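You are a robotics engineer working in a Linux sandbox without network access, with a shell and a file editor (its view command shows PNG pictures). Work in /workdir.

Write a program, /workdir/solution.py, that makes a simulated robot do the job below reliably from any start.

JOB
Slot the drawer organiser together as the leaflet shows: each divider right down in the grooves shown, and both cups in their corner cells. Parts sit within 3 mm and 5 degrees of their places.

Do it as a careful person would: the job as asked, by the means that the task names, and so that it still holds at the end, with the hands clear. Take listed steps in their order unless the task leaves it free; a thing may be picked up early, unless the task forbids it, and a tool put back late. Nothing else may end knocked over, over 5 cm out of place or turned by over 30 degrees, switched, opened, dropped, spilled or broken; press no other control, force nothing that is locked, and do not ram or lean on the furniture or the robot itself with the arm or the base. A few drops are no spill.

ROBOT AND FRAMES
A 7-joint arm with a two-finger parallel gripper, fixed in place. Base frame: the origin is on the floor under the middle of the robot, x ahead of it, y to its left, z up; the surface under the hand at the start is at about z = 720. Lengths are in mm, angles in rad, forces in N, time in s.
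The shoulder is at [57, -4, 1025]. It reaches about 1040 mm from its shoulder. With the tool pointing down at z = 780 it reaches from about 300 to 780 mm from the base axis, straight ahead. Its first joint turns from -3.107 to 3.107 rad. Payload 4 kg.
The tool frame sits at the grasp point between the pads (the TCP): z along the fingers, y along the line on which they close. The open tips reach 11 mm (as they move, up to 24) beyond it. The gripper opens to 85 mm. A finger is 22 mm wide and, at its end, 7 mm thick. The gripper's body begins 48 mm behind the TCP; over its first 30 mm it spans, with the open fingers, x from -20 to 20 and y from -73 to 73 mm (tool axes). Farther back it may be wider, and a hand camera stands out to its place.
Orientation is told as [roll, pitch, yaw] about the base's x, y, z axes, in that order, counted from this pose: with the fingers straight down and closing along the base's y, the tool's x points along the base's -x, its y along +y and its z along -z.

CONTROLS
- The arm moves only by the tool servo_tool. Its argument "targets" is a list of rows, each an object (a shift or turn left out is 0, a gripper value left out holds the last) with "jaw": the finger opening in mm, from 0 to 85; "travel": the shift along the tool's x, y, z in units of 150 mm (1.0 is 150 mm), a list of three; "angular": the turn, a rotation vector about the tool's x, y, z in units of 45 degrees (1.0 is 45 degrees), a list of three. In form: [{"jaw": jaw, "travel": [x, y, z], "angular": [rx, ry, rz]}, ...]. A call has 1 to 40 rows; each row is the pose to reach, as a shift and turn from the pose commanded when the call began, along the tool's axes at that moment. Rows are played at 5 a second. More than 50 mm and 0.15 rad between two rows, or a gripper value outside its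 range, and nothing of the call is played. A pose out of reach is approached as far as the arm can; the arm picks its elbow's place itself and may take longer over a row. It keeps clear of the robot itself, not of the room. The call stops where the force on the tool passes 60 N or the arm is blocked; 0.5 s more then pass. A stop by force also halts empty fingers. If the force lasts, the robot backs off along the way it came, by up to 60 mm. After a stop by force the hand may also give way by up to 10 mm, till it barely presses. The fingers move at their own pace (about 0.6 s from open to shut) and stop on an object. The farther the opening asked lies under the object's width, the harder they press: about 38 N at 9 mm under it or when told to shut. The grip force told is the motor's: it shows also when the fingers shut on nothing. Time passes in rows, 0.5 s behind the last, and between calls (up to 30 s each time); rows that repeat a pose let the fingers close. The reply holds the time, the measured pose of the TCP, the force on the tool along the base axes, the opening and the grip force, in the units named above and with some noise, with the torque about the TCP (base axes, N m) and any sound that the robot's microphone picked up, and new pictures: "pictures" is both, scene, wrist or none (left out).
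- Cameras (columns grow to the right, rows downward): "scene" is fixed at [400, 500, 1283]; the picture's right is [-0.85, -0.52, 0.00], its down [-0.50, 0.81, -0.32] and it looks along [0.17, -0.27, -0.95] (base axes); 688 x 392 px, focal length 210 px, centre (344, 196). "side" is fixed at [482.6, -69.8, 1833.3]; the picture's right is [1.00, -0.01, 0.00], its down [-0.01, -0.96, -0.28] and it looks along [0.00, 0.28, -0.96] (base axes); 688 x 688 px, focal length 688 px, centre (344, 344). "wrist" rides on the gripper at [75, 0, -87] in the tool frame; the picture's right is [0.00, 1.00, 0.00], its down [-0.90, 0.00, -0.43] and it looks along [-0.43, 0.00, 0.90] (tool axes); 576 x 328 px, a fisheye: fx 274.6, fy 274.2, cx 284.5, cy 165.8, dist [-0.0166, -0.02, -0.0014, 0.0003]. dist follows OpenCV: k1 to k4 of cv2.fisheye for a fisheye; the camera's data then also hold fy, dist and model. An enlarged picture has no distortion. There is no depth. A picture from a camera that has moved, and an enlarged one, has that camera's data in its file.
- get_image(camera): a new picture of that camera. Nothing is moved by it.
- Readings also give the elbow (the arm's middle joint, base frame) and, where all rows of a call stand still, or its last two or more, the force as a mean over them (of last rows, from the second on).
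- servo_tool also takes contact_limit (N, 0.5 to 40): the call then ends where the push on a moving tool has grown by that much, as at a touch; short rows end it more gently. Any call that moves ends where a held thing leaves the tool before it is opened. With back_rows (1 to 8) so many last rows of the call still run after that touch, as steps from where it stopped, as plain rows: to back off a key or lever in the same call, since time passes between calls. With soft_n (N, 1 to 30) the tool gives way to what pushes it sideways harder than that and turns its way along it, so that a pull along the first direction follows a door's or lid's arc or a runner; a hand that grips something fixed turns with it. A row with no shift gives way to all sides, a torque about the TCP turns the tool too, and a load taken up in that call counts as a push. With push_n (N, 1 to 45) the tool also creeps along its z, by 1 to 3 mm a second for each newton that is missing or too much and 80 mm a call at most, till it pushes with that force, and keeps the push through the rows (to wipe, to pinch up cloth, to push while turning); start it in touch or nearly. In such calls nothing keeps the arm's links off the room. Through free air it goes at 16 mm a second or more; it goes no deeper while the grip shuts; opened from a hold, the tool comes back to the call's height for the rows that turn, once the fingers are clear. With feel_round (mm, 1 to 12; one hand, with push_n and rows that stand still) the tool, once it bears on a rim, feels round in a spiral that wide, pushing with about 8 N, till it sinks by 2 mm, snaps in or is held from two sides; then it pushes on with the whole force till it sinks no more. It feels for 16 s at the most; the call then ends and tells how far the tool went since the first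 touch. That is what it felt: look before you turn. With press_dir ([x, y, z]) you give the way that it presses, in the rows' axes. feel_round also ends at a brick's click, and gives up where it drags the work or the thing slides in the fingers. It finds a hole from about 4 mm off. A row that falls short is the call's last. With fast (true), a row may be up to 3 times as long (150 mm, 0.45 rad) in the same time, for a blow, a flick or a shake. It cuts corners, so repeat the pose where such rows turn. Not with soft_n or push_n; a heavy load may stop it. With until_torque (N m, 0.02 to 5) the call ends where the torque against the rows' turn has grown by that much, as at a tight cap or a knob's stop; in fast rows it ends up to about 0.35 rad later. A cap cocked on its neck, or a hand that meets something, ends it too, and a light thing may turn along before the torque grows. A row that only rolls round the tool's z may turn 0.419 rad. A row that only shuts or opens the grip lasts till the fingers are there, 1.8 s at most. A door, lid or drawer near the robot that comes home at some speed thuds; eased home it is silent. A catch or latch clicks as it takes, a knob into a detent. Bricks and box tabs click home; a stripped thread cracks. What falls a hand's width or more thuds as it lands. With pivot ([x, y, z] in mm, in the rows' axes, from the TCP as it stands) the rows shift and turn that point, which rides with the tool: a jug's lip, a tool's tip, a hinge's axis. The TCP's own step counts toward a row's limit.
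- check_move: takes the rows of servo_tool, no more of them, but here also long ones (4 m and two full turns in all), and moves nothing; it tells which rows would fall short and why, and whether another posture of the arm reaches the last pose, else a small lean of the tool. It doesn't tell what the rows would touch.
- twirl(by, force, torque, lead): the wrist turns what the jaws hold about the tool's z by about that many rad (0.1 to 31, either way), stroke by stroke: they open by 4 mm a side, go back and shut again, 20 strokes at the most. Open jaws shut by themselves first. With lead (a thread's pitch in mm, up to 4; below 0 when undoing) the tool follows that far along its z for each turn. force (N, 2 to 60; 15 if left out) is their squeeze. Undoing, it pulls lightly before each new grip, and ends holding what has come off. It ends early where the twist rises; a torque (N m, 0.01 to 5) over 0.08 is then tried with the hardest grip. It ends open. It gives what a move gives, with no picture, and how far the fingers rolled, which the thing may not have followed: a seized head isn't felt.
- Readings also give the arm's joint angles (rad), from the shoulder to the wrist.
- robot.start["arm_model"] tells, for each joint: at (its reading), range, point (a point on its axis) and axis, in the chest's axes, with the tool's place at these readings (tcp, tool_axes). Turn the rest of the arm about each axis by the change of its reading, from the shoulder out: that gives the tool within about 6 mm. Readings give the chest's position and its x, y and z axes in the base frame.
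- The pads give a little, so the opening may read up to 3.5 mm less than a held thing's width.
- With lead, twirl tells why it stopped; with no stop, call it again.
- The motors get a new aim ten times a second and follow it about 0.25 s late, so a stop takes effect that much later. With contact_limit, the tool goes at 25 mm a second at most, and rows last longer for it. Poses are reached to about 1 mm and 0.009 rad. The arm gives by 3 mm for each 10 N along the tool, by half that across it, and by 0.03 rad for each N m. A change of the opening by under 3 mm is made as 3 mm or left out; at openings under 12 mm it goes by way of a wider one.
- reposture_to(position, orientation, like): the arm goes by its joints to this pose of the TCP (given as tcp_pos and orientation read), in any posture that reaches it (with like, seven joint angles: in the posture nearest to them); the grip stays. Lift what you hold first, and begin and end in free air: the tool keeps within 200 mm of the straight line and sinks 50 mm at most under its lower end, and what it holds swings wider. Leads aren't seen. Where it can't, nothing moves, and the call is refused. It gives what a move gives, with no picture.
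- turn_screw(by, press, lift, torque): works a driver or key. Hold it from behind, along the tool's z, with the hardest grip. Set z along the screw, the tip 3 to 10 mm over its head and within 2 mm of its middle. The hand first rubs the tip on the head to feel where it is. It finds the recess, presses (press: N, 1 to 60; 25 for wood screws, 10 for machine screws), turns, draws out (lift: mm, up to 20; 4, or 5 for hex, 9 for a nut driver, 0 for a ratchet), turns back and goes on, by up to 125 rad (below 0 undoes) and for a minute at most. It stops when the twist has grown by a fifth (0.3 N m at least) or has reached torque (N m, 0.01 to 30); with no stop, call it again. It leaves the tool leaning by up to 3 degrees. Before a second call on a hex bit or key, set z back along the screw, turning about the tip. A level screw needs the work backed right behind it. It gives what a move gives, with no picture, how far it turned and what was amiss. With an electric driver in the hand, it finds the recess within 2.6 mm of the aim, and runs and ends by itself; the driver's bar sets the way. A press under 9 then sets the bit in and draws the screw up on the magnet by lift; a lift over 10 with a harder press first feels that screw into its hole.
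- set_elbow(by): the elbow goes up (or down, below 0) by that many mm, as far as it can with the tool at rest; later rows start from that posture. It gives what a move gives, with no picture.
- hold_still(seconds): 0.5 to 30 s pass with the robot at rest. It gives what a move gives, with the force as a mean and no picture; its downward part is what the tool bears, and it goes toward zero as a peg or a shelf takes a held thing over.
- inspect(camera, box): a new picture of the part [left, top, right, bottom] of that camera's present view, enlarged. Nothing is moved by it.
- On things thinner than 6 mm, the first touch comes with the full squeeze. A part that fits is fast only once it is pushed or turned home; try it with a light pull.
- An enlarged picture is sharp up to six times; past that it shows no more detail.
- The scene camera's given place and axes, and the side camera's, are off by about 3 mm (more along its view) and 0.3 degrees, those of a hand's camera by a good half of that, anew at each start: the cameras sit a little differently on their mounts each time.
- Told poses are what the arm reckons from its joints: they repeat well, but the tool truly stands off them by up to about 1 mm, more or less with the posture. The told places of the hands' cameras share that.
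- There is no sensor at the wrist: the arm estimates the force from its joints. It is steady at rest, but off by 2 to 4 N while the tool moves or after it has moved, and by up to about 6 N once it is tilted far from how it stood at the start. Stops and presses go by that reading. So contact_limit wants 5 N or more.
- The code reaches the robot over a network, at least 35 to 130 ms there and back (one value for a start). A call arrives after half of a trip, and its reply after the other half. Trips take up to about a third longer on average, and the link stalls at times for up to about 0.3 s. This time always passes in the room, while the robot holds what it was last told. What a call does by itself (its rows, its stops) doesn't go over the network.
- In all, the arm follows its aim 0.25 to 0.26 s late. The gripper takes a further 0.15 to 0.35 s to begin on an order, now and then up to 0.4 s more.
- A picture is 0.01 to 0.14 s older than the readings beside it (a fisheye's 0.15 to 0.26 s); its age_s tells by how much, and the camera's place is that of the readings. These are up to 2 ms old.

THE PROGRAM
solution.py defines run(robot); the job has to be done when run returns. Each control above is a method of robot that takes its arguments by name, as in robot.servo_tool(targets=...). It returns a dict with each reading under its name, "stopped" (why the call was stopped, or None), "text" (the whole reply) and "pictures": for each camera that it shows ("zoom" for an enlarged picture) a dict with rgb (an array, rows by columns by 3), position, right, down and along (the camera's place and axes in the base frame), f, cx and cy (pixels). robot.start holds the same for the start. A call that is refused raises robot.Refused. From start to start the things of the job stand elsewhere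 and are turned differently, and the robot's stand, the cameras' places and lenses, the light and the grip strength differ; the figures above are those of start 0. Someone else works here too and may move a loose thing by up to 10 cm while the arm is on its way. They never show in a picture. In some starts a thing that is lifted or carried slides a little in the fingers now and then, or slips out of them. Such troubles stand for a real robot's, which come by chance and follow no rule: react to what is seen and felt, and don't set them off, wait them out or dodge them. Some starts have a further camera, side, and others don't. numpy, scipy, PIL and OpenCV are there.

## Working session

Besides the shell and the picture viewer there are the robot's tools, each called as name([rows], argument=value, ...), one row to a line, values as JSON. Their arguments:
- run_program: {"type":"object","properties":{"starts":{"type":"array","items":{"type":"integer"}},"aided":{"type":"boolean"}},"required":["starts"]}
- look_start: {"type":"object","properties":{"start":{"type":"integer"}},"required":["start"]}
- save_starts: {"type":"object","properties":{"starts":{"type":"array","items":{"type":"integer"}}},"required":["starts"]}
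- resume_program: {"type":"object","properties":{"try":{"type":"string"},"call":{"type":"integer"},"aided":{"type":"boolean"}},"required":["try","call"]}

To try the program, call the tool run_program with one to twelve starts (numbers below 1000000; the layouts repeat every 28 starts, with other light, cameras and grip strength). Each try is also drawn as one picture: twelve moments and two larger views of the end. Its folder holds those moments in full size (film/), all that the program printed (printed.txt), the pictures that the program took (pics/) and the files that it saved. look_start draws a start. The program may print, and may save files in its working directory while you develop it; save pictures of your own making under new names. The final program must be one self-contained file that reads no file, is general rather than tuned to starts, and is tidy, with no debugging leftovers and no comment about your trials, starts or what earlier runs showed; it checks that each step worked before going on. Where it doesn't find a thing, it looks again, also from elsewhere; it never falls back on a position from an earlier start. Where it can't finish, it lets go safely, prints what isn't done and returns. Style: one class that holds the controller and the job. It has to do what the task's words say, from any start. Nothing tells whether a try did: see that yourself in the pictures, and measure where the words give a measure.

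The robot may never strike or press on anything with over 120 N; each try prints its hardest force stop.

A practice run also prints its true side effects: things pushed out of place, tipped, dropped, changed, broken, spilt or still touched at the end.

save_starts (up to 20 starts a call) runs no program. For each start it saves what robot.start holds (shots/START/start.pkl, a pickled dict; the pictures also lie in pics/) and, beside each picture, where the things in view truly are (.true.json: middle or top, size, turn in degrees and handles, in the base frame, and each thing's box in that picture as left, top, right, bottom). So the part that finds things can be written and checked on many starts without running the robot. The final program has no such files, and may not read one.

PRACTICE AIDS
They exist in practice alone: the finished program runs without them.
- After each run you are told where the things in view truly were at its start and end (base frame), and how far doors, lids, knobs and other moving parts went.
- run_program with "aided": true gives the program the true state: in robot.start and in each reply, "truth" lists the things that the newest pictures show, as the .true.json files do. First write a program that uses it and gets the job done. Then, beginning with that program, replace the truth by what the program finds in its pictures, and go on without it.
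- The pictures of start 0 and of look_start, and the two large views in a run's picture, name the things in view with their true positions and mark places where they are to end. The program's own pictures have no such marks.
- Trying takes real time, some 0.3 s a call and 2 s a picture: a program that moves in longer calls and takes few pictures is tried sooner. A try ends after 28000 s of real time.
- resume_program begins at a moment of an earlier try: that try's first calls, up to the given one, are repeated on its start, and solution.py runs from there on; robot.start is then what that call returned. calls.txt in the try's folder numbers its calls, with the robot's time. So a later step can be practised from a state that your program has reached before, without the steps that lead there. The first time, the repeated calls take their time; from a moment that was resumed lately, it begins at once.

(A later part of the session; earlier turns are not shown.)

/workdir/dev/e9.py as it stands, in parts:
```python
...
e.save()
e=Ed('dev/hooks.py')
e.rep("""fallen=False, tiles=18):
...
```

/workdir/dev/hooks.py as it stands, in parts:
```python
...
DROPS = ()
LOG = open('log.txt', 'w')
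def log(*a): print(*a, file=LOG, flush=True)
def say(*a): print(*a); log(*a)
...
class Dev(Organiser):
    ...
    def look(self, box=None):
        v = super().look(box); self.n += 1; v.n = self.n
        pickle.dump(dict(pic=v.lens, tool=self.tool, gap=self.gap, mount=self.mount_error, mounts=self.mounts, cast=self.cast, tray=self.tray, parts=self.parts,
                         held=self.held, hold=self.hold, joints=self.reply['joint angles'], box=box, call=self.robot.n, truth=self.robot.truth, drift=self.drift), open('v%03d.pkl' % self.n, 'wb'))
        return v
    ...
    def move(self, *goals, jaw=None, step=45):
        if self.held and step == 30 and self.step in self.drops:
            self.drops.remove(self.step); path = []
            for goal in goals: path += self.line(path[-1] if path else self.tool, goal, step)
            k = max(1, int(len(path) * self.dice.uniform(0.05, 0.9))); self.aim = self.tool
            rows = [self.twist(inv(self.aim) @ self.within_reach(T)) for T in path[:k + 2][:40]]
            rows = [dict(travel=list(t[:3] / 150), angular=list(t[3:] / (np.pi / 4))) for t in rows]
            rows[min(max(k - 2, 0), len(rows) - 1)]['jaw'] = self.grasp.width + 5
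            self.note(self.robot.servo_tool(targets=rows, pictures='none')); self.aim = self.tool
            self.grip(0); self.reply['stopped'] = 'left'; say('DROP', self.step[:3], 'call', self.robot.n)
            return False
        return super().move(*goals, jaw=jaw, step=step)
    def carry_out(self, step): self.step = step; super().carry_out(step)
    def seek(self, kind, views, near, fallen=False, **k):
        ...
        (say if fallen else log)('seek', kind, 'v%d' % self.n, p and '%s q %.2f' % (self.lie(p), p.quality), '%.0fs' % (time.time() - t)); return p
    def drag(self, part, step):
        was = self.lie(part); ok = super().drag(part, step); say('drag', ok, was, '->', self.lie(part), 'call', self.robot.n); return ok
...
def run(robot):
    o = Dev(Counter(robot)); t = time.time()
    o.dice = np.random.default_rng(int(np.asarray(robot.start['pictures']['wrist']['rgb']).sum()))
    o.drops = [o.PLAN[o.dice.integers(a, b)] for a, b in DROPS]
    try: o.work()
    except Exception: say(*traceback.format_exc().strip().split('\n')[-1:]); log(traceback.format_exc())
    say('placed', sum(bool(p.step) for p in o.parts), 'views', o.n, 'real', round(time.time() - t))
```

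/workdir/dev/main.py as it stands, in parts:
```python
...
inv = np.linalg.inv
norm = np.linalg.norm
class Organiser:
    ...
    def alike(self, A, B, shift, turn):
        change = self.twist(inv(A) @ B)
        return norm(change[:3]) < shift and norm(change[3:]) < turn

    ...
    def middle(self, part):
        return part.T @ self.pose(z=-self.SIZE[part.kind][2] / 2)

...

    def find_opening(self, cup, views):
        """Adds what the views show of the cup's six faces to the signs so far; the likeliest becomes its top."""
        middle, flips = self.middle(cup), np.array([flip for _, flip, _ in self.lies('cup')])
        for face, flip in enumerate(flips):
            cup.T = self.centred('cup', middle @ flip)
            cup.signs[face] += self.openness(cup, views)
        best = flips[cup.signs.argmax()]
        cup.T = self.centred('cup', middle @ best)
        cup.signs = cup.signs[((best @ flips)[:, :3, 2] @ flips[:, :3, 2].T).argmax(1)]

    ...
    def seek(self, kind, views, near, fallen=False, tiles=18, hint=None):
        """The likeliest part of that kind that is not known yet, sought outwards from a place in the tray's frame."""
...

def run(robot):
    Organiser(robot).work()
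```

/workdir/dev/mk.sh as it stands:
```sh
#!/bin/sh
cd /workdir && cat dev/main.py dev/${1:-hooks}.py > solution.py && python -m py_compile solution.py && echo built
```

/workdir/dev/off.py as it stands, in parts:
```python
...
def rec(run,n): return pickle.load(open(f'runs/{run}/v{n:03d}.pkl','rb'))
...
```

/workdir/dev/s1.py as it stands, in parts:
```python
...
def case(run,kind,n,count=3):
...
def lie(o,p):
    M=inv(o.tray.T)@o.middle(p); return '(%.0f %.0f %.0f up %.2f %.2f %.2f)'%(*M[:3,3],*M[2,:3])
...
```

```bash
cd /workdir && export OMP_NUM_THREADS=1 OPENBLAS_NUM_THREADS=1 && cat dev/s1.py; grep -h "seek cup v" runs/02[1-4]_*/log.txt | wc -l; for r in runs/02[1-4]_*; do grep -H "^seek cup v" $r/log.txt | awk '{print $1,$3,$4,$5,$6,$8,$9,$10,$12}' | sed 's/runs.//;s/.log.txt:seek//' | awk '{split($2,a,"v"); if (a[2]>8) print}' | head -8; done
```

```text
from off import *
NAME={'long':'long divider','cross':'cross divider','short':'short divider','cup':'square cup'}
CASES=[('018_start162','long',9),('018_start162','short',53),('018_start162','short',69),('018_start162','cup',83),('018_start163','long',15),('018_start163','short',59),('018_start163','short',63),('018_start163','short',67),('018_start164','long',15),('018_start165','cross',21),('018_start165','short',43),('018_start165','short',59),('018_start166','cross',35),('018_start166','short',77),('018_start166','cup',89),('018_start167','long',15),('018_start167','short',37),('018_start167','short',48),('018_start167','short',83),('018_start167','short',87),('018_start167','short',91),('018_start167','cup',110)]
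def case(run,kind,n,count=3):
    o=mk(int(run.split('start')[1])); vs=[]; tr=[]
    for k in range(n,n+count):
        v=feed(o,run,k,True); o.fit([v],[],[o.tray],view_sigma=(0.5,0.5,0.5,.001,.001,.001)); vs.append(v)
        tr+=[np.array(t['centre']) for t in rec(run,k)['truth'] or [] if t['name']==NAME[kind]]
    o.board=Record(kind='board',T=o.tray.T@o.pose(z=-45))
    near=np.mean([(inv(o.tray.T)@v.tool)[:2,3] for v in vs[-3:]],0)
    tr=[c for c in tr if all(norm(c-o.middle(p)[:3,3])>8 for p in o.parts)]
    return o,vs,near,(inv(o.tray.T)@np.r_[tr[-1],1])[:3] if tr else np.full(3,np.nan)
def lie(o,p):
    M=inv(o.tray.T)@o.middle(p); return '(%.0f %.0f %.0f up %.2f %.2f %.2f)'%(*M[:3,3],*M[2,:3])
if __name__=='__main__':
  for run,kind,n in CASES[int(sys.argv[1])::2]:
    o,vs,near,tr=case(run,kind,n); t=time.time()
    p=o.seek(kind,vs,near,True)
    print(run[-3:],kind,n,'off %.0f'%norm(tr[:2]-near),'true',tr.round(),p and '%s q%.2f/%d err %.0f'%(lie(o,p),p.quality,p.seen,norm((inv(o.tray.T)@o.middle(p))[:3,3]-tr)),'%.0fs'%(time.time()-t),flush=True)
134
021_start163 v95 (-33 67 12 -0.74 -0.01 -0.68) 0.85
021_start163 v98 (-33 67 12 0.00 -0.73 -0.69) 0.84
021_start164 v126 (207 55 -3 -0.20 -0.97 -0.10) 0.80
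021_start164 v129 (207 59 -8 -0.01 -0.03 -1.00) 0.65
021_start164 v133 (207 59 -7 -0.00 -0.02 -1.00) 0.78
021_start164 v136 (207 59 -6 -1.00 0.00 -0.02) 0.67
021_start164 v146 (-276 -119 -18 0.00 -0.00 -1.00) 0.95
021_start164 v149 (-276 -119 -18 0.00 -0.01 -1.00) 0.92
021_start164 v155 (207 60 -7 -1.00 -0.01 -0.05) 0.80
021_start164 v158 (207 59 -7 1.00 -0.04 -0.02) 0.62
021_start165 v101 (-16 -2 -13 -0.01 -1.00 0.01) 0.86
021_start165 v104 (-16 -2 -14 0.00 1.00 0.01) 0.89
021_start169 v99 (-18 3 8 -0.67 0.01 -0.74) 0.82
021_start169 v102 (-18 1 9 0.70 0.00 -0.72) 0.91
022_start164 v260 (8 2 -13 1.00 -0.01 -0.02) 0.87
022_start164 v263 (7 2 -14 -1.00 0.01 -0.00) 0.94
022_start164 v267 (7 2 -14 1.00 0.01 0.01) 0.97
022_start164 v270 (7 2 -14 1.00 -0.01 0.00) 0.95
022_start164 v276 (-371 -8 -8 0.58 -0.01 0.81) 0.69
022_start164 v279 None 16s     
022_start164 v282 None 281s     
022_start164 v285 None 343s     
023_start146 v71 (-300 -117 -18 -0.00 0.00 1.00) 0.91
023_start146 v74 (-300 -117 -18 0.00 -0.00 1.00) 0.87
023_start147 v83 (-236 -122 -18 -0.00 0.00 1.00) 0.88
023_start147 v86 (-236 -122 -18 0.00 0.00 1.00) 0.88
023_start147 v90 (-326 -105 -18 -0.00 0.00 1.00) 0.83
023_start147 v93 (-326 -105 -18 -0.00 0.00 1.00) 0.80
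024_start179 v76 (-235 -117 -18 -0.00 -0.00 1.00) 0.81
024_start179 v79 (-235 -117 -18 -0.00 0.00 1.00) 0.80
024_start182 v74 (-263 -117 -18 0.00 0.00 1.00) 0.82
024_start182 v77 (-263 -117 -18 0.00 0.00 1.00) 0.84
024_start183 v77 (-233 66 -6 -0.00 -0.00 1.00) 0.79
024_start183 v80 (-233 66 -6 0.00 -0.00 1.00) 0.77
024_start187 v72 (-347 72 -18 -0.00 0.00 1.00) 0.80
024_start187 v75 (-347 73 -18 0.00 0.00 1.00) 0.77
024_start189 v65 (-239 173 -25 0.98 -0.11 0.16) 0.88
024_start189 v68 (-239 172 -25 0.98 -0.11 0.16) 0.89
```

```bash
cd /workdir && export OMP_NUM_THREADS=1 OPENBLAS_NUM_THREADS=1 && cat > dev/q3.py <<'E'
from s1 import *
C=[('021_start163',93),('021_start164',124),('021_start164',131),('021_start164',144),('021_start164',153),('021_start165',99),('021_start169',97),('022_start164',258),('022_start164',265),('024_start183',75),('024_start189',63),('024_start179',74)]
for run,n in C[int(sys.argv[1])::2]:
    o,vs,near,tr=case(run,'cup',n,6); t=time.time()
    tt=[(x['tilt'],x['yaw']) for x in rec(run,n+5)['truth'] if 'cup' in x['name'] and norm((inv(o.tray.T)@[*x['centre'],1])[:3]-tr)<3]
    p=o.seek('cup',vs,tr[:2],True,0)
    print(run,n,tt,p and '%s axis %s q%.2f err %.0f'%(lie(o,p),(inv(o.tray.T)@p.T)[:3,2].round(1),p.quality,norm((inv(o.tray.T)@o.middle(p))[:3,3]-tr)),p and p.signs,'%.0fs'%(time.time()-t),flush=True)
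E
(python3 dev/q3.py 0 & python3 dev/q3.py 1; wait)
```

```text
021_start164 124 [(83, -45.0)] (209 59 -8 up 0.99 0.00 -0.12) axis [-1.  -0.  -0.1] q0.97 err 2 [ 0.02  0.    0.    0.   -0.85  0.  ] 10s
021_start163 93 [(46, -135.0)] (-33 67 12 up 0.73 0.00 0.69) axis [-0.7  0.   0.7] q0.85 err 1 [ 0.45  0.   -0.02  0.02 -0.5   0.  ] 11s
021_start164 131 [(83, -45.0)] (209 59 -8 up 0.00 -0.99 -0.12) axis [-1.  -0.  -0.1] q0.91 err 2 [ 0.02 -0.84  0.   -0.04 -0.03  0.  ] 9s
021_start164 144 [(0, -36.0)] (-276 -119 -18 up 0.00 -0.00 1.00) axis [-0.  0.  1.] q0.86 err 1 [ 1.72  0.    0.    0.02  0.   -0.03] 11s
021_start164 153 [(83, -44.0)] (209 59 -8 up -0.99 -0.00 -0.12) axis [-1.  -0.  -0.1] q0.94 err 2 [ 0.02 -0.03  0.   -0.03  0.   -0.84] 10s
021_start165 99 [(90, 45.0)] (-16 -2 -14 up -1.00 -0.00 0.00) axis [ 1. -0.  0.] q0.93 err 0 [ 0.01  0.    0.   -0.06  0.   -0.85] 15s
021_start169 97 [(45, 45.0)] (-18 1 9 up 0.70 -0.00 0.71) axis [0.  0.7 0.7] q0.80 err 1 [ 0.87 -0.04 -0.09  0.   -0.47  0.02] 12s
022_start164 258 [(90, -137.0)] (8 2 -15 up -0.00 0.02 -1.00) axis [-0.  0. -1.] q0.84 err 2 [ 0.   -0.07 -0.01 -0.68  0.    0.  ] 10s
024_start183 75 [(0, -108.0)] (-233 66 -6 up 0.00 -0.00 1.00) axis [-0. -0.  1.] q0.78 err 1 [ 1.68  0.   -0.04  0.02  0.   -0.08] 10s
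022_start164 265 [(90, -137.0)] (7 2 -14 up -1.00 -0.00 0.00) axis [-1.  0.  0.] q0.96 err 1 [ 0.02  0.    0.   -0.02  0.   -0.84] 14s
024_start179 74 [(0, 141.0)] (-235 -117 -18 up 0.00 -0.00 1.00) axis [0. 0. 1.] q0.81 err 1 [1.7  0.   0.   0.02 0.   0.  ] 11s
024_start189 63 [(99, 101.0)] (-239 173 -25 up 0.98 0.11 -0.16) axis [ 0.6  0.8 -0.2] q0.92 err 1 [ 0.02  0.   -0.12 -0.14 -0.78  0.  ] 11s
```

```bash
cd /workdir && sed -i 's/^DROPS = .*/DROPS = ((9, 10), (10, 11))/' dev/hooks.py && python3 - <<'E'
s=open('dev/hooks.py').read()
s=s.replace("""    def drag(self""","""    def find_opening(self, cup, views):
        T = cup.T; super().find_opening(cup, views)
        if len(views) == 1: (log if self.alike(T, cup.T, 1, 0.1) else say)('    opening', self.lie(cup), cup.signs, 'view', self.n)
    def drag(self""",1)
s=s.replace("""    say('placed',""","""    say('tilts', [(t['name'][:5], t['tilt']) for t in o.last_truth or [] if t.get('tilt', 0) > 2 and ('divider' in t['name'] or 'cup' in t['name'])])
    say('placed',""")
s=s.replace("v = super().look(box); self.n += 1;","v = super().look(box); self.last_truth = self.robot.truth; self.n += 1;")
open('dev/hooks.py','w').write(s)
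E
sh dev/mk.sh
```

```text
built
```

run_program(starts=[190,191,192,193,194,195], aided=true)

```text
start 190: the program ran to its end; ended at 656 s after 314 calls; force stops 0; side effects: none; picture: runs/025_start190/film.png
truly, at the start (base frame, mm): long divider middle [404.0, 276.0, 752.0], turned -45.0 degrees; cross divider middle [337.0, 532.0, 752.0], turned -45.0 degrees; square cup middle [307.0, 669.0, 759.0], turned 76.0 degrees; long divider middle [616.0, 491.0, 740.0], turned 137.0 degrees; cross divider middle [660.0, 210.0, 752.0], turned -45.0 degrees; square cup middle [865.0, 147.0, 753.0], turned 38.0 degrees; short divider middle [343.0, 612.0, 752.0], turned -45.0 degrees; short divider middle [262.0, 530.0, 752.0], turned -45.0 degrees; short divider middle [739.0, 216.0, 752.0], turned -45.0 degrees; short divider middle [658.0, 134.0, 752.0], turned -45.0 degrees; short divider middle [697.0, 95.0, 752.0], turned -45.0 degrees; bamboo drawer tray middle [499.0, 371.0, 754.0], turned -45.0 degrees; organiser kit board middle [499.0, 371.0, 732.0], turned -45.0 degrees
truly, at the end (base frame, mm): long divider middle [476.0, 349.0, 757.0], turned -45.0 degrees; cross divider middle [578.0, 294.0, 757.0], turned -45.0 degrees; square cup middle [648.0, 318.0, 764.0], turned -45.0 degrees; long divider middle [522.0, 396.0, 757.0], turned -45.0 degrees; cross divider middle [534.0, 337.0, 757.0], turned -45.0 degrees; square cup middle [555.0, 225.0, 764.0], turned 135.0 degrees; short divider middle [464.0, 500.0, 757.0], turned -45.0 degrees; short divider middle [503.0, 462.0, 757.0], turned -45.0 degrees; short divider middle [542.0, 423.0, 757.0], turned -45.0 degrees; short divider middle [457.0, 415.0,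 757.0], turned -45.0 degrees; short divider middle [371.0, 408.0, 757.0], turned -45.0 degrees; bamboo drawer tray middle [499.0, 372.0, 754.0], turned -45.0 degrees; organiser kit board middle [499.0, 371.0, 732.0], turned -45.0 degrees; organiser leaflet middle [743.0, 595.0, 853.0], turned -53.0 degrees
truly, parts that move: vice handle turns from 0 (shut) to 4900 (open) degrees: 0 at the start, 0 to 0 on the way, 0 at the end; vice jaw slides from -2 (shut) to 55 (open) mm: -2 at the start, -2 to -2 on the way, -2 at the end
DROP ('cup', 143.1, 66) call 215
seek cup v65 (-353 64 -18 up -0.00 0.00 1.00) q 0.84 5s
seek cup v68 (-353 65 -18 up 0.00 -0.00 1.00) q 0.81 15s
DROP ('cup', 143.1, -66) call 258
setdown cup (-293 -110 -18 up -0.00 0.00 1.00) call 258
seek cup v76 (247 -17 -19 up 1.00 -0.02 0.01) q 0.93 16s
seek cup v79 (247 -17 -19 up -1.00 0.00 0.00) q 0.89 23s
SLID 81 cup 0.92 -0.0
setdown cup (-319 -104 -18 up 0.00 0.00 1.00) call 286
tilts []
placed 11 views 88 real 592

start 191: the program ran to its end; ended at 717 s after 340 calls; force stops 0; side effects: none; picture: runs/025_start191/film.png
truly, at the start (base frame, mm): long divider middle [404.0, 135.0, 752.0], turned -45.0 degrees; cross divider middle [337.0, 391.0, 752.0], turned -45.0 degrees; square cup middle [300.0, 563.0, 759.0], turned -111.0 degrees; long divider middle [593.0, 325.0, 752.0], turned -45.0 degrees; cross divider middle [660.0, 69.0, 752.0], turned -45.0 degrees; square cup middle [872.0, 10.0, 752.0], turned 41.0 degrees; short divider middle [343.0, 470.0, 752.0], turned -45.0 degrees; short divider middle [262.0, 389.0, 752.0], turned -45.0 degrees; short divider middle [739.0, 74.0, 752.0], turned -45.0 degrees; short divider middle [658.0, -7.0,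 752.0], turned -45.0 degrees; short divider middle [697.0, -46.0, 752.0], turned -45.0 degrees; bamboo drawer tray middle [499.0, 230.0, 754.0], turned -45.0 degrees; organiser kit board middle [499.0, 230.0, 732.0], turned -45.0 degrees
truly, at the end (base frame, mm): long divider middle [477.0, 207.0, 757.0], turned -45.0 degrees; cross divider middle [579.0, 151.0, 757.0], turned -45.0 degrees; square cup middle [649.0, 175.0, 764.0], turned -135.0 degrees; long divider middle [523.0, 253.0, 757.0], turned -45.0 degrees; cross divider middle [536.0, 195.0, 757.0], turned -45.0 degrees; square cup middle [555.0, 83.0, 764.0], turned -45.0 degrees; short divider middle [465.0, 358.0, 757.0], turned -45.0 degrees; short divider middle [504.0, 319.0, 757.0], turned -45.0 degrees; short divider middle [543.0, 281.0, 757.0], turned -45.0 degrees; short divider middle [458.0, 273.0, 757.0], turned -45.0 degrees; short divider middle [372.0, 265.0, 757.0], turned -45.0 degrees; bamboo drawer tray middle [500.0, 230.0, 754.0], turned -45.0 degrees; organiser kit board middle [499.0, 230.0, 732.0], turned -45.0 degrees; organiser leaflet middle [716.0, 465.0, 853.0], turned -60.0 degrees
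truly, parts that move: vice handle turns from 0 (shut) to 4900 (open) degrees: 0 at the start, 0 to 0 on the way, 0 at the end; vice jaw slides from -2 (shut) to 55 (open) mm: -2 at the start, -2 to -2 on the way, -2 at the end
NOINSERT ('short', -115, 66.2) view 36 call 115
DROP ('cup', 143.1, 66) call 235
seek cup v72 (-357 94 -18 up 0.00 0.00 1.00) q 0.86 6s
seek cup v75 (-357 94 -18 up -0.00 -0.00 1.00) q 0.88 17s
DROP ('cup', 143.1, -66) call 277
setdown cup (-305 -114 -18 up -0.00 -0.00 1.00) call 277
seek cup v83 (303 12 -19 up 0.00 1.00 0.00) q 0.91 98s
seek cup v86 (304 12 -19 up 1.00 -0.01 -0.02) q 0.62 22s
    opening (305 13 -20 up -0.02 -0.03 -1.00) [ 0.   -0.09 -0.02 -0.76 -0.05 -0.14] view 87
    opening (305 13 -20 up -0.02 1.00 -0.03) [ 0.13  0.   -0.83 -0.09 -0.05 -0.14] view 88
setdown cup (-286 -115 -18 up 0.00 -0.00 1.00) call 313
tilts []
placed 11 views 97 real 629

start 192: the program ran to its end; ended at 1044 s after 456 calls; force stops 0; side effects: none; picture: runs/025_start192/film.png
truly, at the start (base frame, mm): long divider middle [333.0, 206.0, 752.0], turned -45.0 degrees; cross divider middle [267.0, 462.0, 752.0], turned -45.0 degrees; square cup middle [261.0, 616.0, 759.0], turned -148.0 degrees; long divider middle [523.0, 395.0, 752.0], turned -45.0 degrees; cross divider middle [589.0, 139.0, 752.0], turned -45.0 degrees; square cup middle [748.0, 82.0, 759.0], turned -49.0 degrees; short divider middle [272.0, 541.0, 752.0], turned -45.0 degrees; short divider middle [191.0, 460.0, 752.0], turned -45.0 degrees; short divider middle [668.0, 145.0, 752.0], turned -45.0 degrees; short divider middle [587.0, 64.0, 752.0], turned -45.0 degrees; short divider middle [626.0, 25.0, 752.0], turned -45.0 degrees; bamboo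 drawer tray middle [428.0, 301.0, 754.0], turned -45.0 degrees; organiser kit board middle [428.0, 301.0, 732.0], turned -45.0 degrees
truly, at the end (base frame, mm): long divider middle [405.0, 278.0, 757.0], turned -45.0 degrees; cross divider middle [508.0, 223.0, 757.0], turned -45.0 degrees; square cup middle [484.0, 155.0, 764.0], turned -135.0 degrees; long divider middle [452.0, 325.0, 757.0], turned -45.0 degrees; cross divider middle [464.0, 266.0, 757.0], turned -45.0 degrees; square cup middle [577.0, 248.0, 764.0], turned 45.0 degrees; short divider middle [394.0, 429.0, 757.0], turned -45.0 degrees; short divider middle [433.0, 390.0, 757.0], turned -45.0 degrees; short divider middle [472.0, 352.0, 757.0], turned -45.0 degrees; short divider middle [386.0, 344.0, 757.0], turned -45.0 degrees; short divider middle [301.0, 336.0, 757.0], turned -45.0 degrees; bamboo drawer tray middle [429.0, 301.0, 754.0], turned -45.0 degrees; organiser kit board middle [428.0, 301.0, 732.0], turned -45.0 degrees; organiser leaflet middle [721.0, 450.0, 853.0], turned -30.0 degrees
truly, parts that move: vice handle turns from 0 (shut) to 4900 (open) degrees: 0 at the start, 0 to 0 on the way, 0 at the end; vice jaw slides from -2 (shut) to 55 (open) mm: -2 at the start, -2 to -2 on the way, -2 at the end
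SLID 34 short 0.97 -1.9
NOINSERT ('short', -115, 66.2) view 34 call 109
STOP 205 stopped in row 4: the held thing left the tool; the commanded pose is now the measured one
seek short v64 (334 -55 -25 up 0.00 0.00 1.00) q 0.75 5s
seek short v67 (335 -55 -25 up -0.00 0.00 -1.00) q 0.74 6s
SLID 70 short 0.71 -4.4
NOINSERT ('short', -115, -66.2) view 70 call 229
DROP ('cup', 143.1, 66) call 264
seek cup v82 (238 -5 -19 up 0.00 -1.00 -0.01) q 0.75 32s
seek cup v85 (238 -4 -20 up -0.01 -0.01 -1.00) q 0.48 27s
seek cup v88 (233 -2 -13 up 1.00 0.03 -0.05) q 0.48 179s
seek cup v91 (239 -4 -18 up 1.00 0.04 0.01) q 0.61 11s
    opening (241 -0 -17 up 1.00 -0.00 -0.04) [ 0.   -0.01 -0.05 -0.1  -0.7   0.  ] view 92
setdown cup (104 -40 27 up 0.00 0.00 1.00) call 307
    opening (100 -35 25 up 1.00 -0.01 0.01) [ 0.   -0.01 -0.09 -0.85 -0.13 -0.1 ] view 95
    opening (98 -33 27 up 1.00 0.00 0.00) [-0.01 -0.85 -0.14 -0.09 -0.13 -0.1 ] view 96
FORGET cup (98 -33 27 up 1.00 0.00 0.00) view 97 call 317
NOPICK ('cup', 143.1, 66) 97
seek cup v100 (100 -36 26 up 1.00 -0.00 -0.00) q 0.88 7s
seek cup v103 (100 -36 26 up 1.00 -0.00 -0.00) q 0.89 10s
    opening (100 -36 26 up 1.00 -0.00 0.00) [ 0.   -0.03 -0.11 -0.08 -0.87  0.  ] view 104
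    opening (97 -33 27 up 0.01 -0.00 -1.00) [ 0.   -0.03 -0.11 -0.87 -0.13 -0.08] view 105
SLID 107 cup 1.00 -0.0
setdown cup (-311 -117 -19 up 0.00 1.00 0.00) call 351
    opening (-308 -113 -17 up -0.00 -0.01 -1.00) [-0.03 -0.86 -0.13 -0.25 -0.13 -0.08] view 108
setdown cup (-329 -115 -19 up 1.00 -0.00 0.00) call 370
SLID 112 cup 1.00 -0.0
setdown cup (-330 -115 -18 up -0.00 0.00 1.00) call 385
UNWIND 386 [ 0.3  1.5 -1.7  1.9  1.2  1.1  0.5]
DROP ('cup', 143.1, -66) call 418
seek cup v120 (-150 33 27 up 0.00 -0.00 1.00) q 0.79 11s
seek cup v123 (-150 33 27 up -0.00 0.00 1.00) q 0.78 13s
tilts []
placed 11 views 130 real 939

start 193: the program ran to its end; ended at 783 s after 368 calls; force stops 0; side effects: none; picture: runs/025_start193/film.png
truly, at the start (base frame, mm): long divider middle [439.0, 170.0, 752.0], turned -45.0 degrees; cross divider middle [373.0, 426.0, 752.0], turned -45.0 degrees; square cup middle [376.0, 584.0, 759.0], turned -61.0 degrees; long divider middle [629.0, 360.0, 752.0], turned -45.0 degrees; cross divider middle [695.0, 104.0, 752.0], turned -45.0 degrees; square cup middle [860.0, 71.0, 759.0], turned 28.0 degrees; short divider middle [378.0, 506.0, 752.0], turned -45.0 degrees; short divider middle [297.0, 424.0, 752.0], turned -45.0 degrees; short divider middle [774.0, 109.0, 752.0], turned -45.0 degrees; short divider middle [693.0, 28.0, 752.0], turned -45.0 degrees; short divider middle [732.0, -11.0, 752.0], turned -45.0 degrees; orange t-shirt middle [901.0, -156.0, 764.0], its own corners (two of the hem, then the upper outer ends) [[840.0, -228.0, 723.0], [895.0, -136.0, 722.0], [935.0, -304.0, 732.0], [810.0, -163.0, 721.0]], the middle of its top edge [1001.0, -101.0, 725.0], 12% lying open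; bamboo drawer tray middle [534.0, 265.0, 754.0], turned -45.0 degrees
truly, at the end (base frame, mm): long divider middle [512.0, 242.0, 757.0], turned -45.0 degrees; cross divider middle [614.0, 187.0, 757.0], turned -45.0 degrees; square cup middle [685.0, 212.0, 764.0], turned -135.0 degrees; long divider middle [558.0, 289.0, 757.0], turned -45.0 degrees; cross divider middle [571.0, 230.0, 757.0], turned -45.0 degrees; square cup middle [591.0, 119.0, 764.0], turned 45.0 degrees; short divider middle [501.0, 394.0, 757.0], turned -45.0 degrees; short divider middle [540.0, 355.0, 757.0], turned -45.0 degrees; short divider middle [579.0, 316.0, 757.0], turned -45.0 degrees; short divider middle [493.0, 309.0, 757.0], turned -45.0 degrees; short divider middle [407.0, 300.0, 757.0], turned -45.0 degrees; bamboo drawer tray middle [535.0, 265.0, 754.0], turned -45.0 degrees; organiser kit board middle [534.0, 265.0, 732.0], turned -45.0 degrees; organiser leaflet middle [722.0, 501.0, 853.0], turned -44.0 degrees
truly, parts that move: vice handle turns from 0 (shut) to 4900 (open) degrees: 0 at the start, 0 to 0 on the way, 0 at the end; vice jaw slides from -2 (shut) to 55 (open) mm: -2 at the start, -2 to -2 on the way, -2 at the end
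SLID 10 long 0.51 2.7
NOINSERT ('long', 0, -33) view 10 call 25
STOP 145 stopped in row 7: the held thing left the tool; the commanded pose is now the measured one
seek short v46 (-209 -4 -36 up -0.03 0.96 -0.26) q 0.82 3s
seek short v49 (-209 -4 -37 up -0.02 -0.97 0.24) q 0.82 6s
setdown short (-245 -130 -25 up 0.00 0.00 1.00) call 171
STOP 223 stopped in row 6: the held thing left the tool; the commanded pose is now the measured one
seek short v67 (249 -51 -25 up 0.01 0.01 -1.00) q 0.86 4s
seek short v70 (249 -51 -25 up -0.00 -0.00 -1.00) q 0.80 8s
DROP ('cup', 143.1, 66) call 288
seek cup v86 (-325 114 -18 up -0.00 0.00 1.00) q 0.88 13s
seek cup v89 (-325 114 -18 up 0.00 -0.00 1.00) q 0.82 32s
DROP ('cup', 143.1, -66) call 329
setdown cup (-323 -116 -18 up -0.00 0.00 1.00) call 329
seek cup v97 (146 3 22 up -0.54 -0.61 0.58) q 0.82 22s
seek cup v100 (147 3 22 up -0.54 -0.61 0.58) q 0.83 24s
tilts []
placed 11 views 107 real 636

start 194: the program ran to its end; ended at 655 s after 320 calls; force stops 0; side effects: none; picture: runs/025_start194/film.png
truly, at the start (base frame, mm): long divider middle [368.0, 241.0, 752.0], turned -45.0 degrees; cross divider middle [302.0, 497.0, 752.0], turned -45.0 degrees; square cup middle [284.0, 679.0, 759.0], turned 132.0 degrees; long divider middle [558.0, 431.0, 752.0], turned -45.0 degrees; cross divider middle [624.0, 175.0, 752.0], turned -45.0 degrees; square cup middle [802.0, 95.0, 755.0], turned 82.0 degrees; short divider middle [308.0, 576.0, 752.0], turned -45.0 degrees; short divider middle [226.0, 495.0, 752.0], turned -45.0 degrees; short divider middle [704.0, 180.0, 752.0], turned -45.0 degrees; short divider middle [622.0, 99.0, 752.0], turned -45.0 degrees; short divider middle [661.0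, 60.0, 752.0], turned -45.0 degrees; bamboo drawer tray middle [463.0, 336.0, 754.0], turned -45.0 degrees; organiser kit board middle [463.0, 336.0, 732.0], turned -45.0 degrees; organiser leaflet middle [681.0, 582.0, 853.0], turned -48.0 degrees
truly, at the end (base frame, mm): long divider middle [441.0, 313.0, 757.0], turned -45.0 degrees; cross divider middle [544.0, 257.0, 757.0], turned -45.0 degrees; square cup middle [613.0, 282.0, 764.0], turned 135.0 degrees; long divider middle [488.0, 360.0, 757.0], turned -45.0 degrees; cross divider middle [500.0, 301.0, 757.0], turned -45.0 degrees; square cup middle [520.0, 189.0, 764.0], turned 135.0 degrees; short divider middle [430.0, 464.0, 757.0], turned -45.0 degrees; short divider middle [469.0, 425.0, 757.0], turned -45.0 degrees; short divider middle [508.0, 386.0, 757.0], turned -45.0 degrees; short divider middle [422.0, 379.0, 757.0], turned -45.0 degrees; short divider middle [336.0, 371.0, 757.0], turned -45.0 degrees; bamboo drawer tray middle [464.0, 336.0, 754.0], turned -45.0 degrees; organiser kit board middle [463.0, 336.0, 732.0], turned -45.0 degrees; organiser leaflet middle [681.0, 582.0, 853.0], turned -48.0 degrees
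truly, parts that move: vice handle turns from 0 (shut) to 4900 (open) degrees: 0 at the start, 0 to 0 on the way, 0 at the end; vice jaw slides from -2 (shut) to 55 (open) mm: -2 at the start, -2 to -2 on the way, -2 at the end
NOINSERT ('long', 0, -33) view 12 call 37
DROP ('cup', 143.1, 66) call 241
seek cup v72 (-353 114 -18 up 0.00 0.00 1.00) q 0.81 5s
seek cup v75 (-353 114 -18 up -0.00 0.00 1.00) q 0.78 13s
DROP ('cup', 143.1, -66) call 282
setdown cup (-293 -107 -18 up -0.00 -0.00 1.00) call 282
seek cup v83 (175 5 27 up -0.00 0.00 1.00) q 0.87 15s
seek cup v86 (175 5 27 up 0.00 -0.00 1.00) q 0.85 28s
tilts []
placed 11 views 93 real 532

start 195: the program ran to its end; ended at 684 s after 310 calls; force stops 0; side effects: none; picture: runs/025_start195/film.png
truly, at the start (base frame, mm): long divider middle [368.0, 241.0, 752.0], turned -45.0 degrees; cross divider middle [302.0, 497.0, 752.0], turned -45.0 degrees; square cup middle [248.0, 658.0, 759.0], turned -3.0 degrees; long divider middle [558.0, 431.0, 752.0], turned -45.0 degrees; cross divider middle [624.0, 175.0, 752.0], turned -45.0 degrees; square cup middle [785.0, 158.0, 759.0], turned 25.0 degrees; short divider middle [308.0, 576.0, 752.0], turned -45.0 degrees; short divider middle [226.0, 495.0, 752.0], turned -45.0 degrees; short divider middle [704.0, 180.0, 752.0], turned -45.0 degrees; short divider middle [622.0, 99.0, 752.0], turned -45.0 degrees; short divider middle [661.0, 60.0, 752.0], turned -45.0 degrees
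truly, at the end (base frame, mm): long divider middle [441.0, 313.0, 757.0], turned -45.0 degrees; cross divider middle [544.0, 257.0, 757.0], turned -45.0 degrees; square cup middle [519.0, 189.0, 764.0], turned -45.0 degrees; long divider middle [488.0, 359.0, 757.0], turned -45.0 degrees; cross divider middle [500.0, 301.0, 757.0], turned -45.0 degrees; square cup middle [613.0, 282.0, 764.0], turned 45.0 degrees; short divider middle [430.0, 464.0, 757.0], turned -45.0 degrees; short divider middle [469.0, 425.0, 757.0], turned -45.0 degrees; short divider middle [507.0, 387.0, 757.0], turned -45.0 degrees; short divider middle [422.0, 379.0, 757.0], turned -45.0 degrees; short divider middle [336.0, 372.0, 757.0], turned -45.0 degrees; bamboo drawer tray middle [464.0, 336.0, 754.0], turned -45.0 degrees; organiser kit board middle [463.0, 336.0, 732.0], turned -45.0 degrees; organiser leaflet middle [688.0, 525.0, 853.0], turned -40.0 degrees
truly, parts that move: vice handle turns from 0 (shut) to 4900 (open) degrees: 0 at the start, 0 to 0 on the way, 0 at the end; vice jaw slides from -2 (shut) to 55 (open) mm: -2 at the start, -2 to -2 on the way, -2 at the end
DROP ('cup', 143.1, 66) call 214
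seek cup v65 (236 100 -11 up -0.36 -0.01 0.93) q 0.82 6s
seek cup v68 (235 100 -11 up 0.36 0.00 0.93) q 0.80 18s
setdown cup (-310 -118 -18 up 0.00 0.00 1.00) call 241
DROP ('cup', 143.1, -66) call 271
seek cup v78 (76 -73 21 up 0.56 0.49 0.67) q 0.71 201s
seek cup v81 (76 -73 21 up 0.56 0.49 0.67) q 0.68 18s
tilts []
placed 11 views 88 real 678
```

```bash
cd /workdir && cp dev/main.py dev/main_v8.py && sed -i 's/^DROPS = .*/DROPS = ((0, 2), (2, 4))/; s/self.dice.uniform(0.05, 0.9)/self.dice.uniform(0.05, 0.65)/' dev/hooks.py && python3 - <<'E'
s=open('dev/hooks.py').read()
s=s.replace("""    def carry_out(self, step): self.step = step; super().carry_out(step)""","""    t0 = time.time(); upto = UPTO
    def carry_out(self, step):
        if self.PLAN.index(step) >= self.upto: raise RuntimeError('dev: enough')
        self.step = step; super().carry_out(step)
    def holding(self):
        if time.time() - self.t0 > 2400: self.t0 += 1e5; raise RuntimeError('dev: time')
        return super().holding()""")
s=s.replace("LOG = open","UPTO = 4\nLOG = open")
s=s.replace("def run(robot):\n    o = Dev","def print(*a, _p=print, **k):\n    if not (UPTO < 11 and str(a[0]).startswith('Not done: the ') and str(a[0])[14:16] in ('sh', 'cu')): _p(*a, **k)\ndef run(robot):\n    o = Dev")
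open('dev/hooks.py','w').write(s)
E
sh dev/mk.sh
```

```text
built
```

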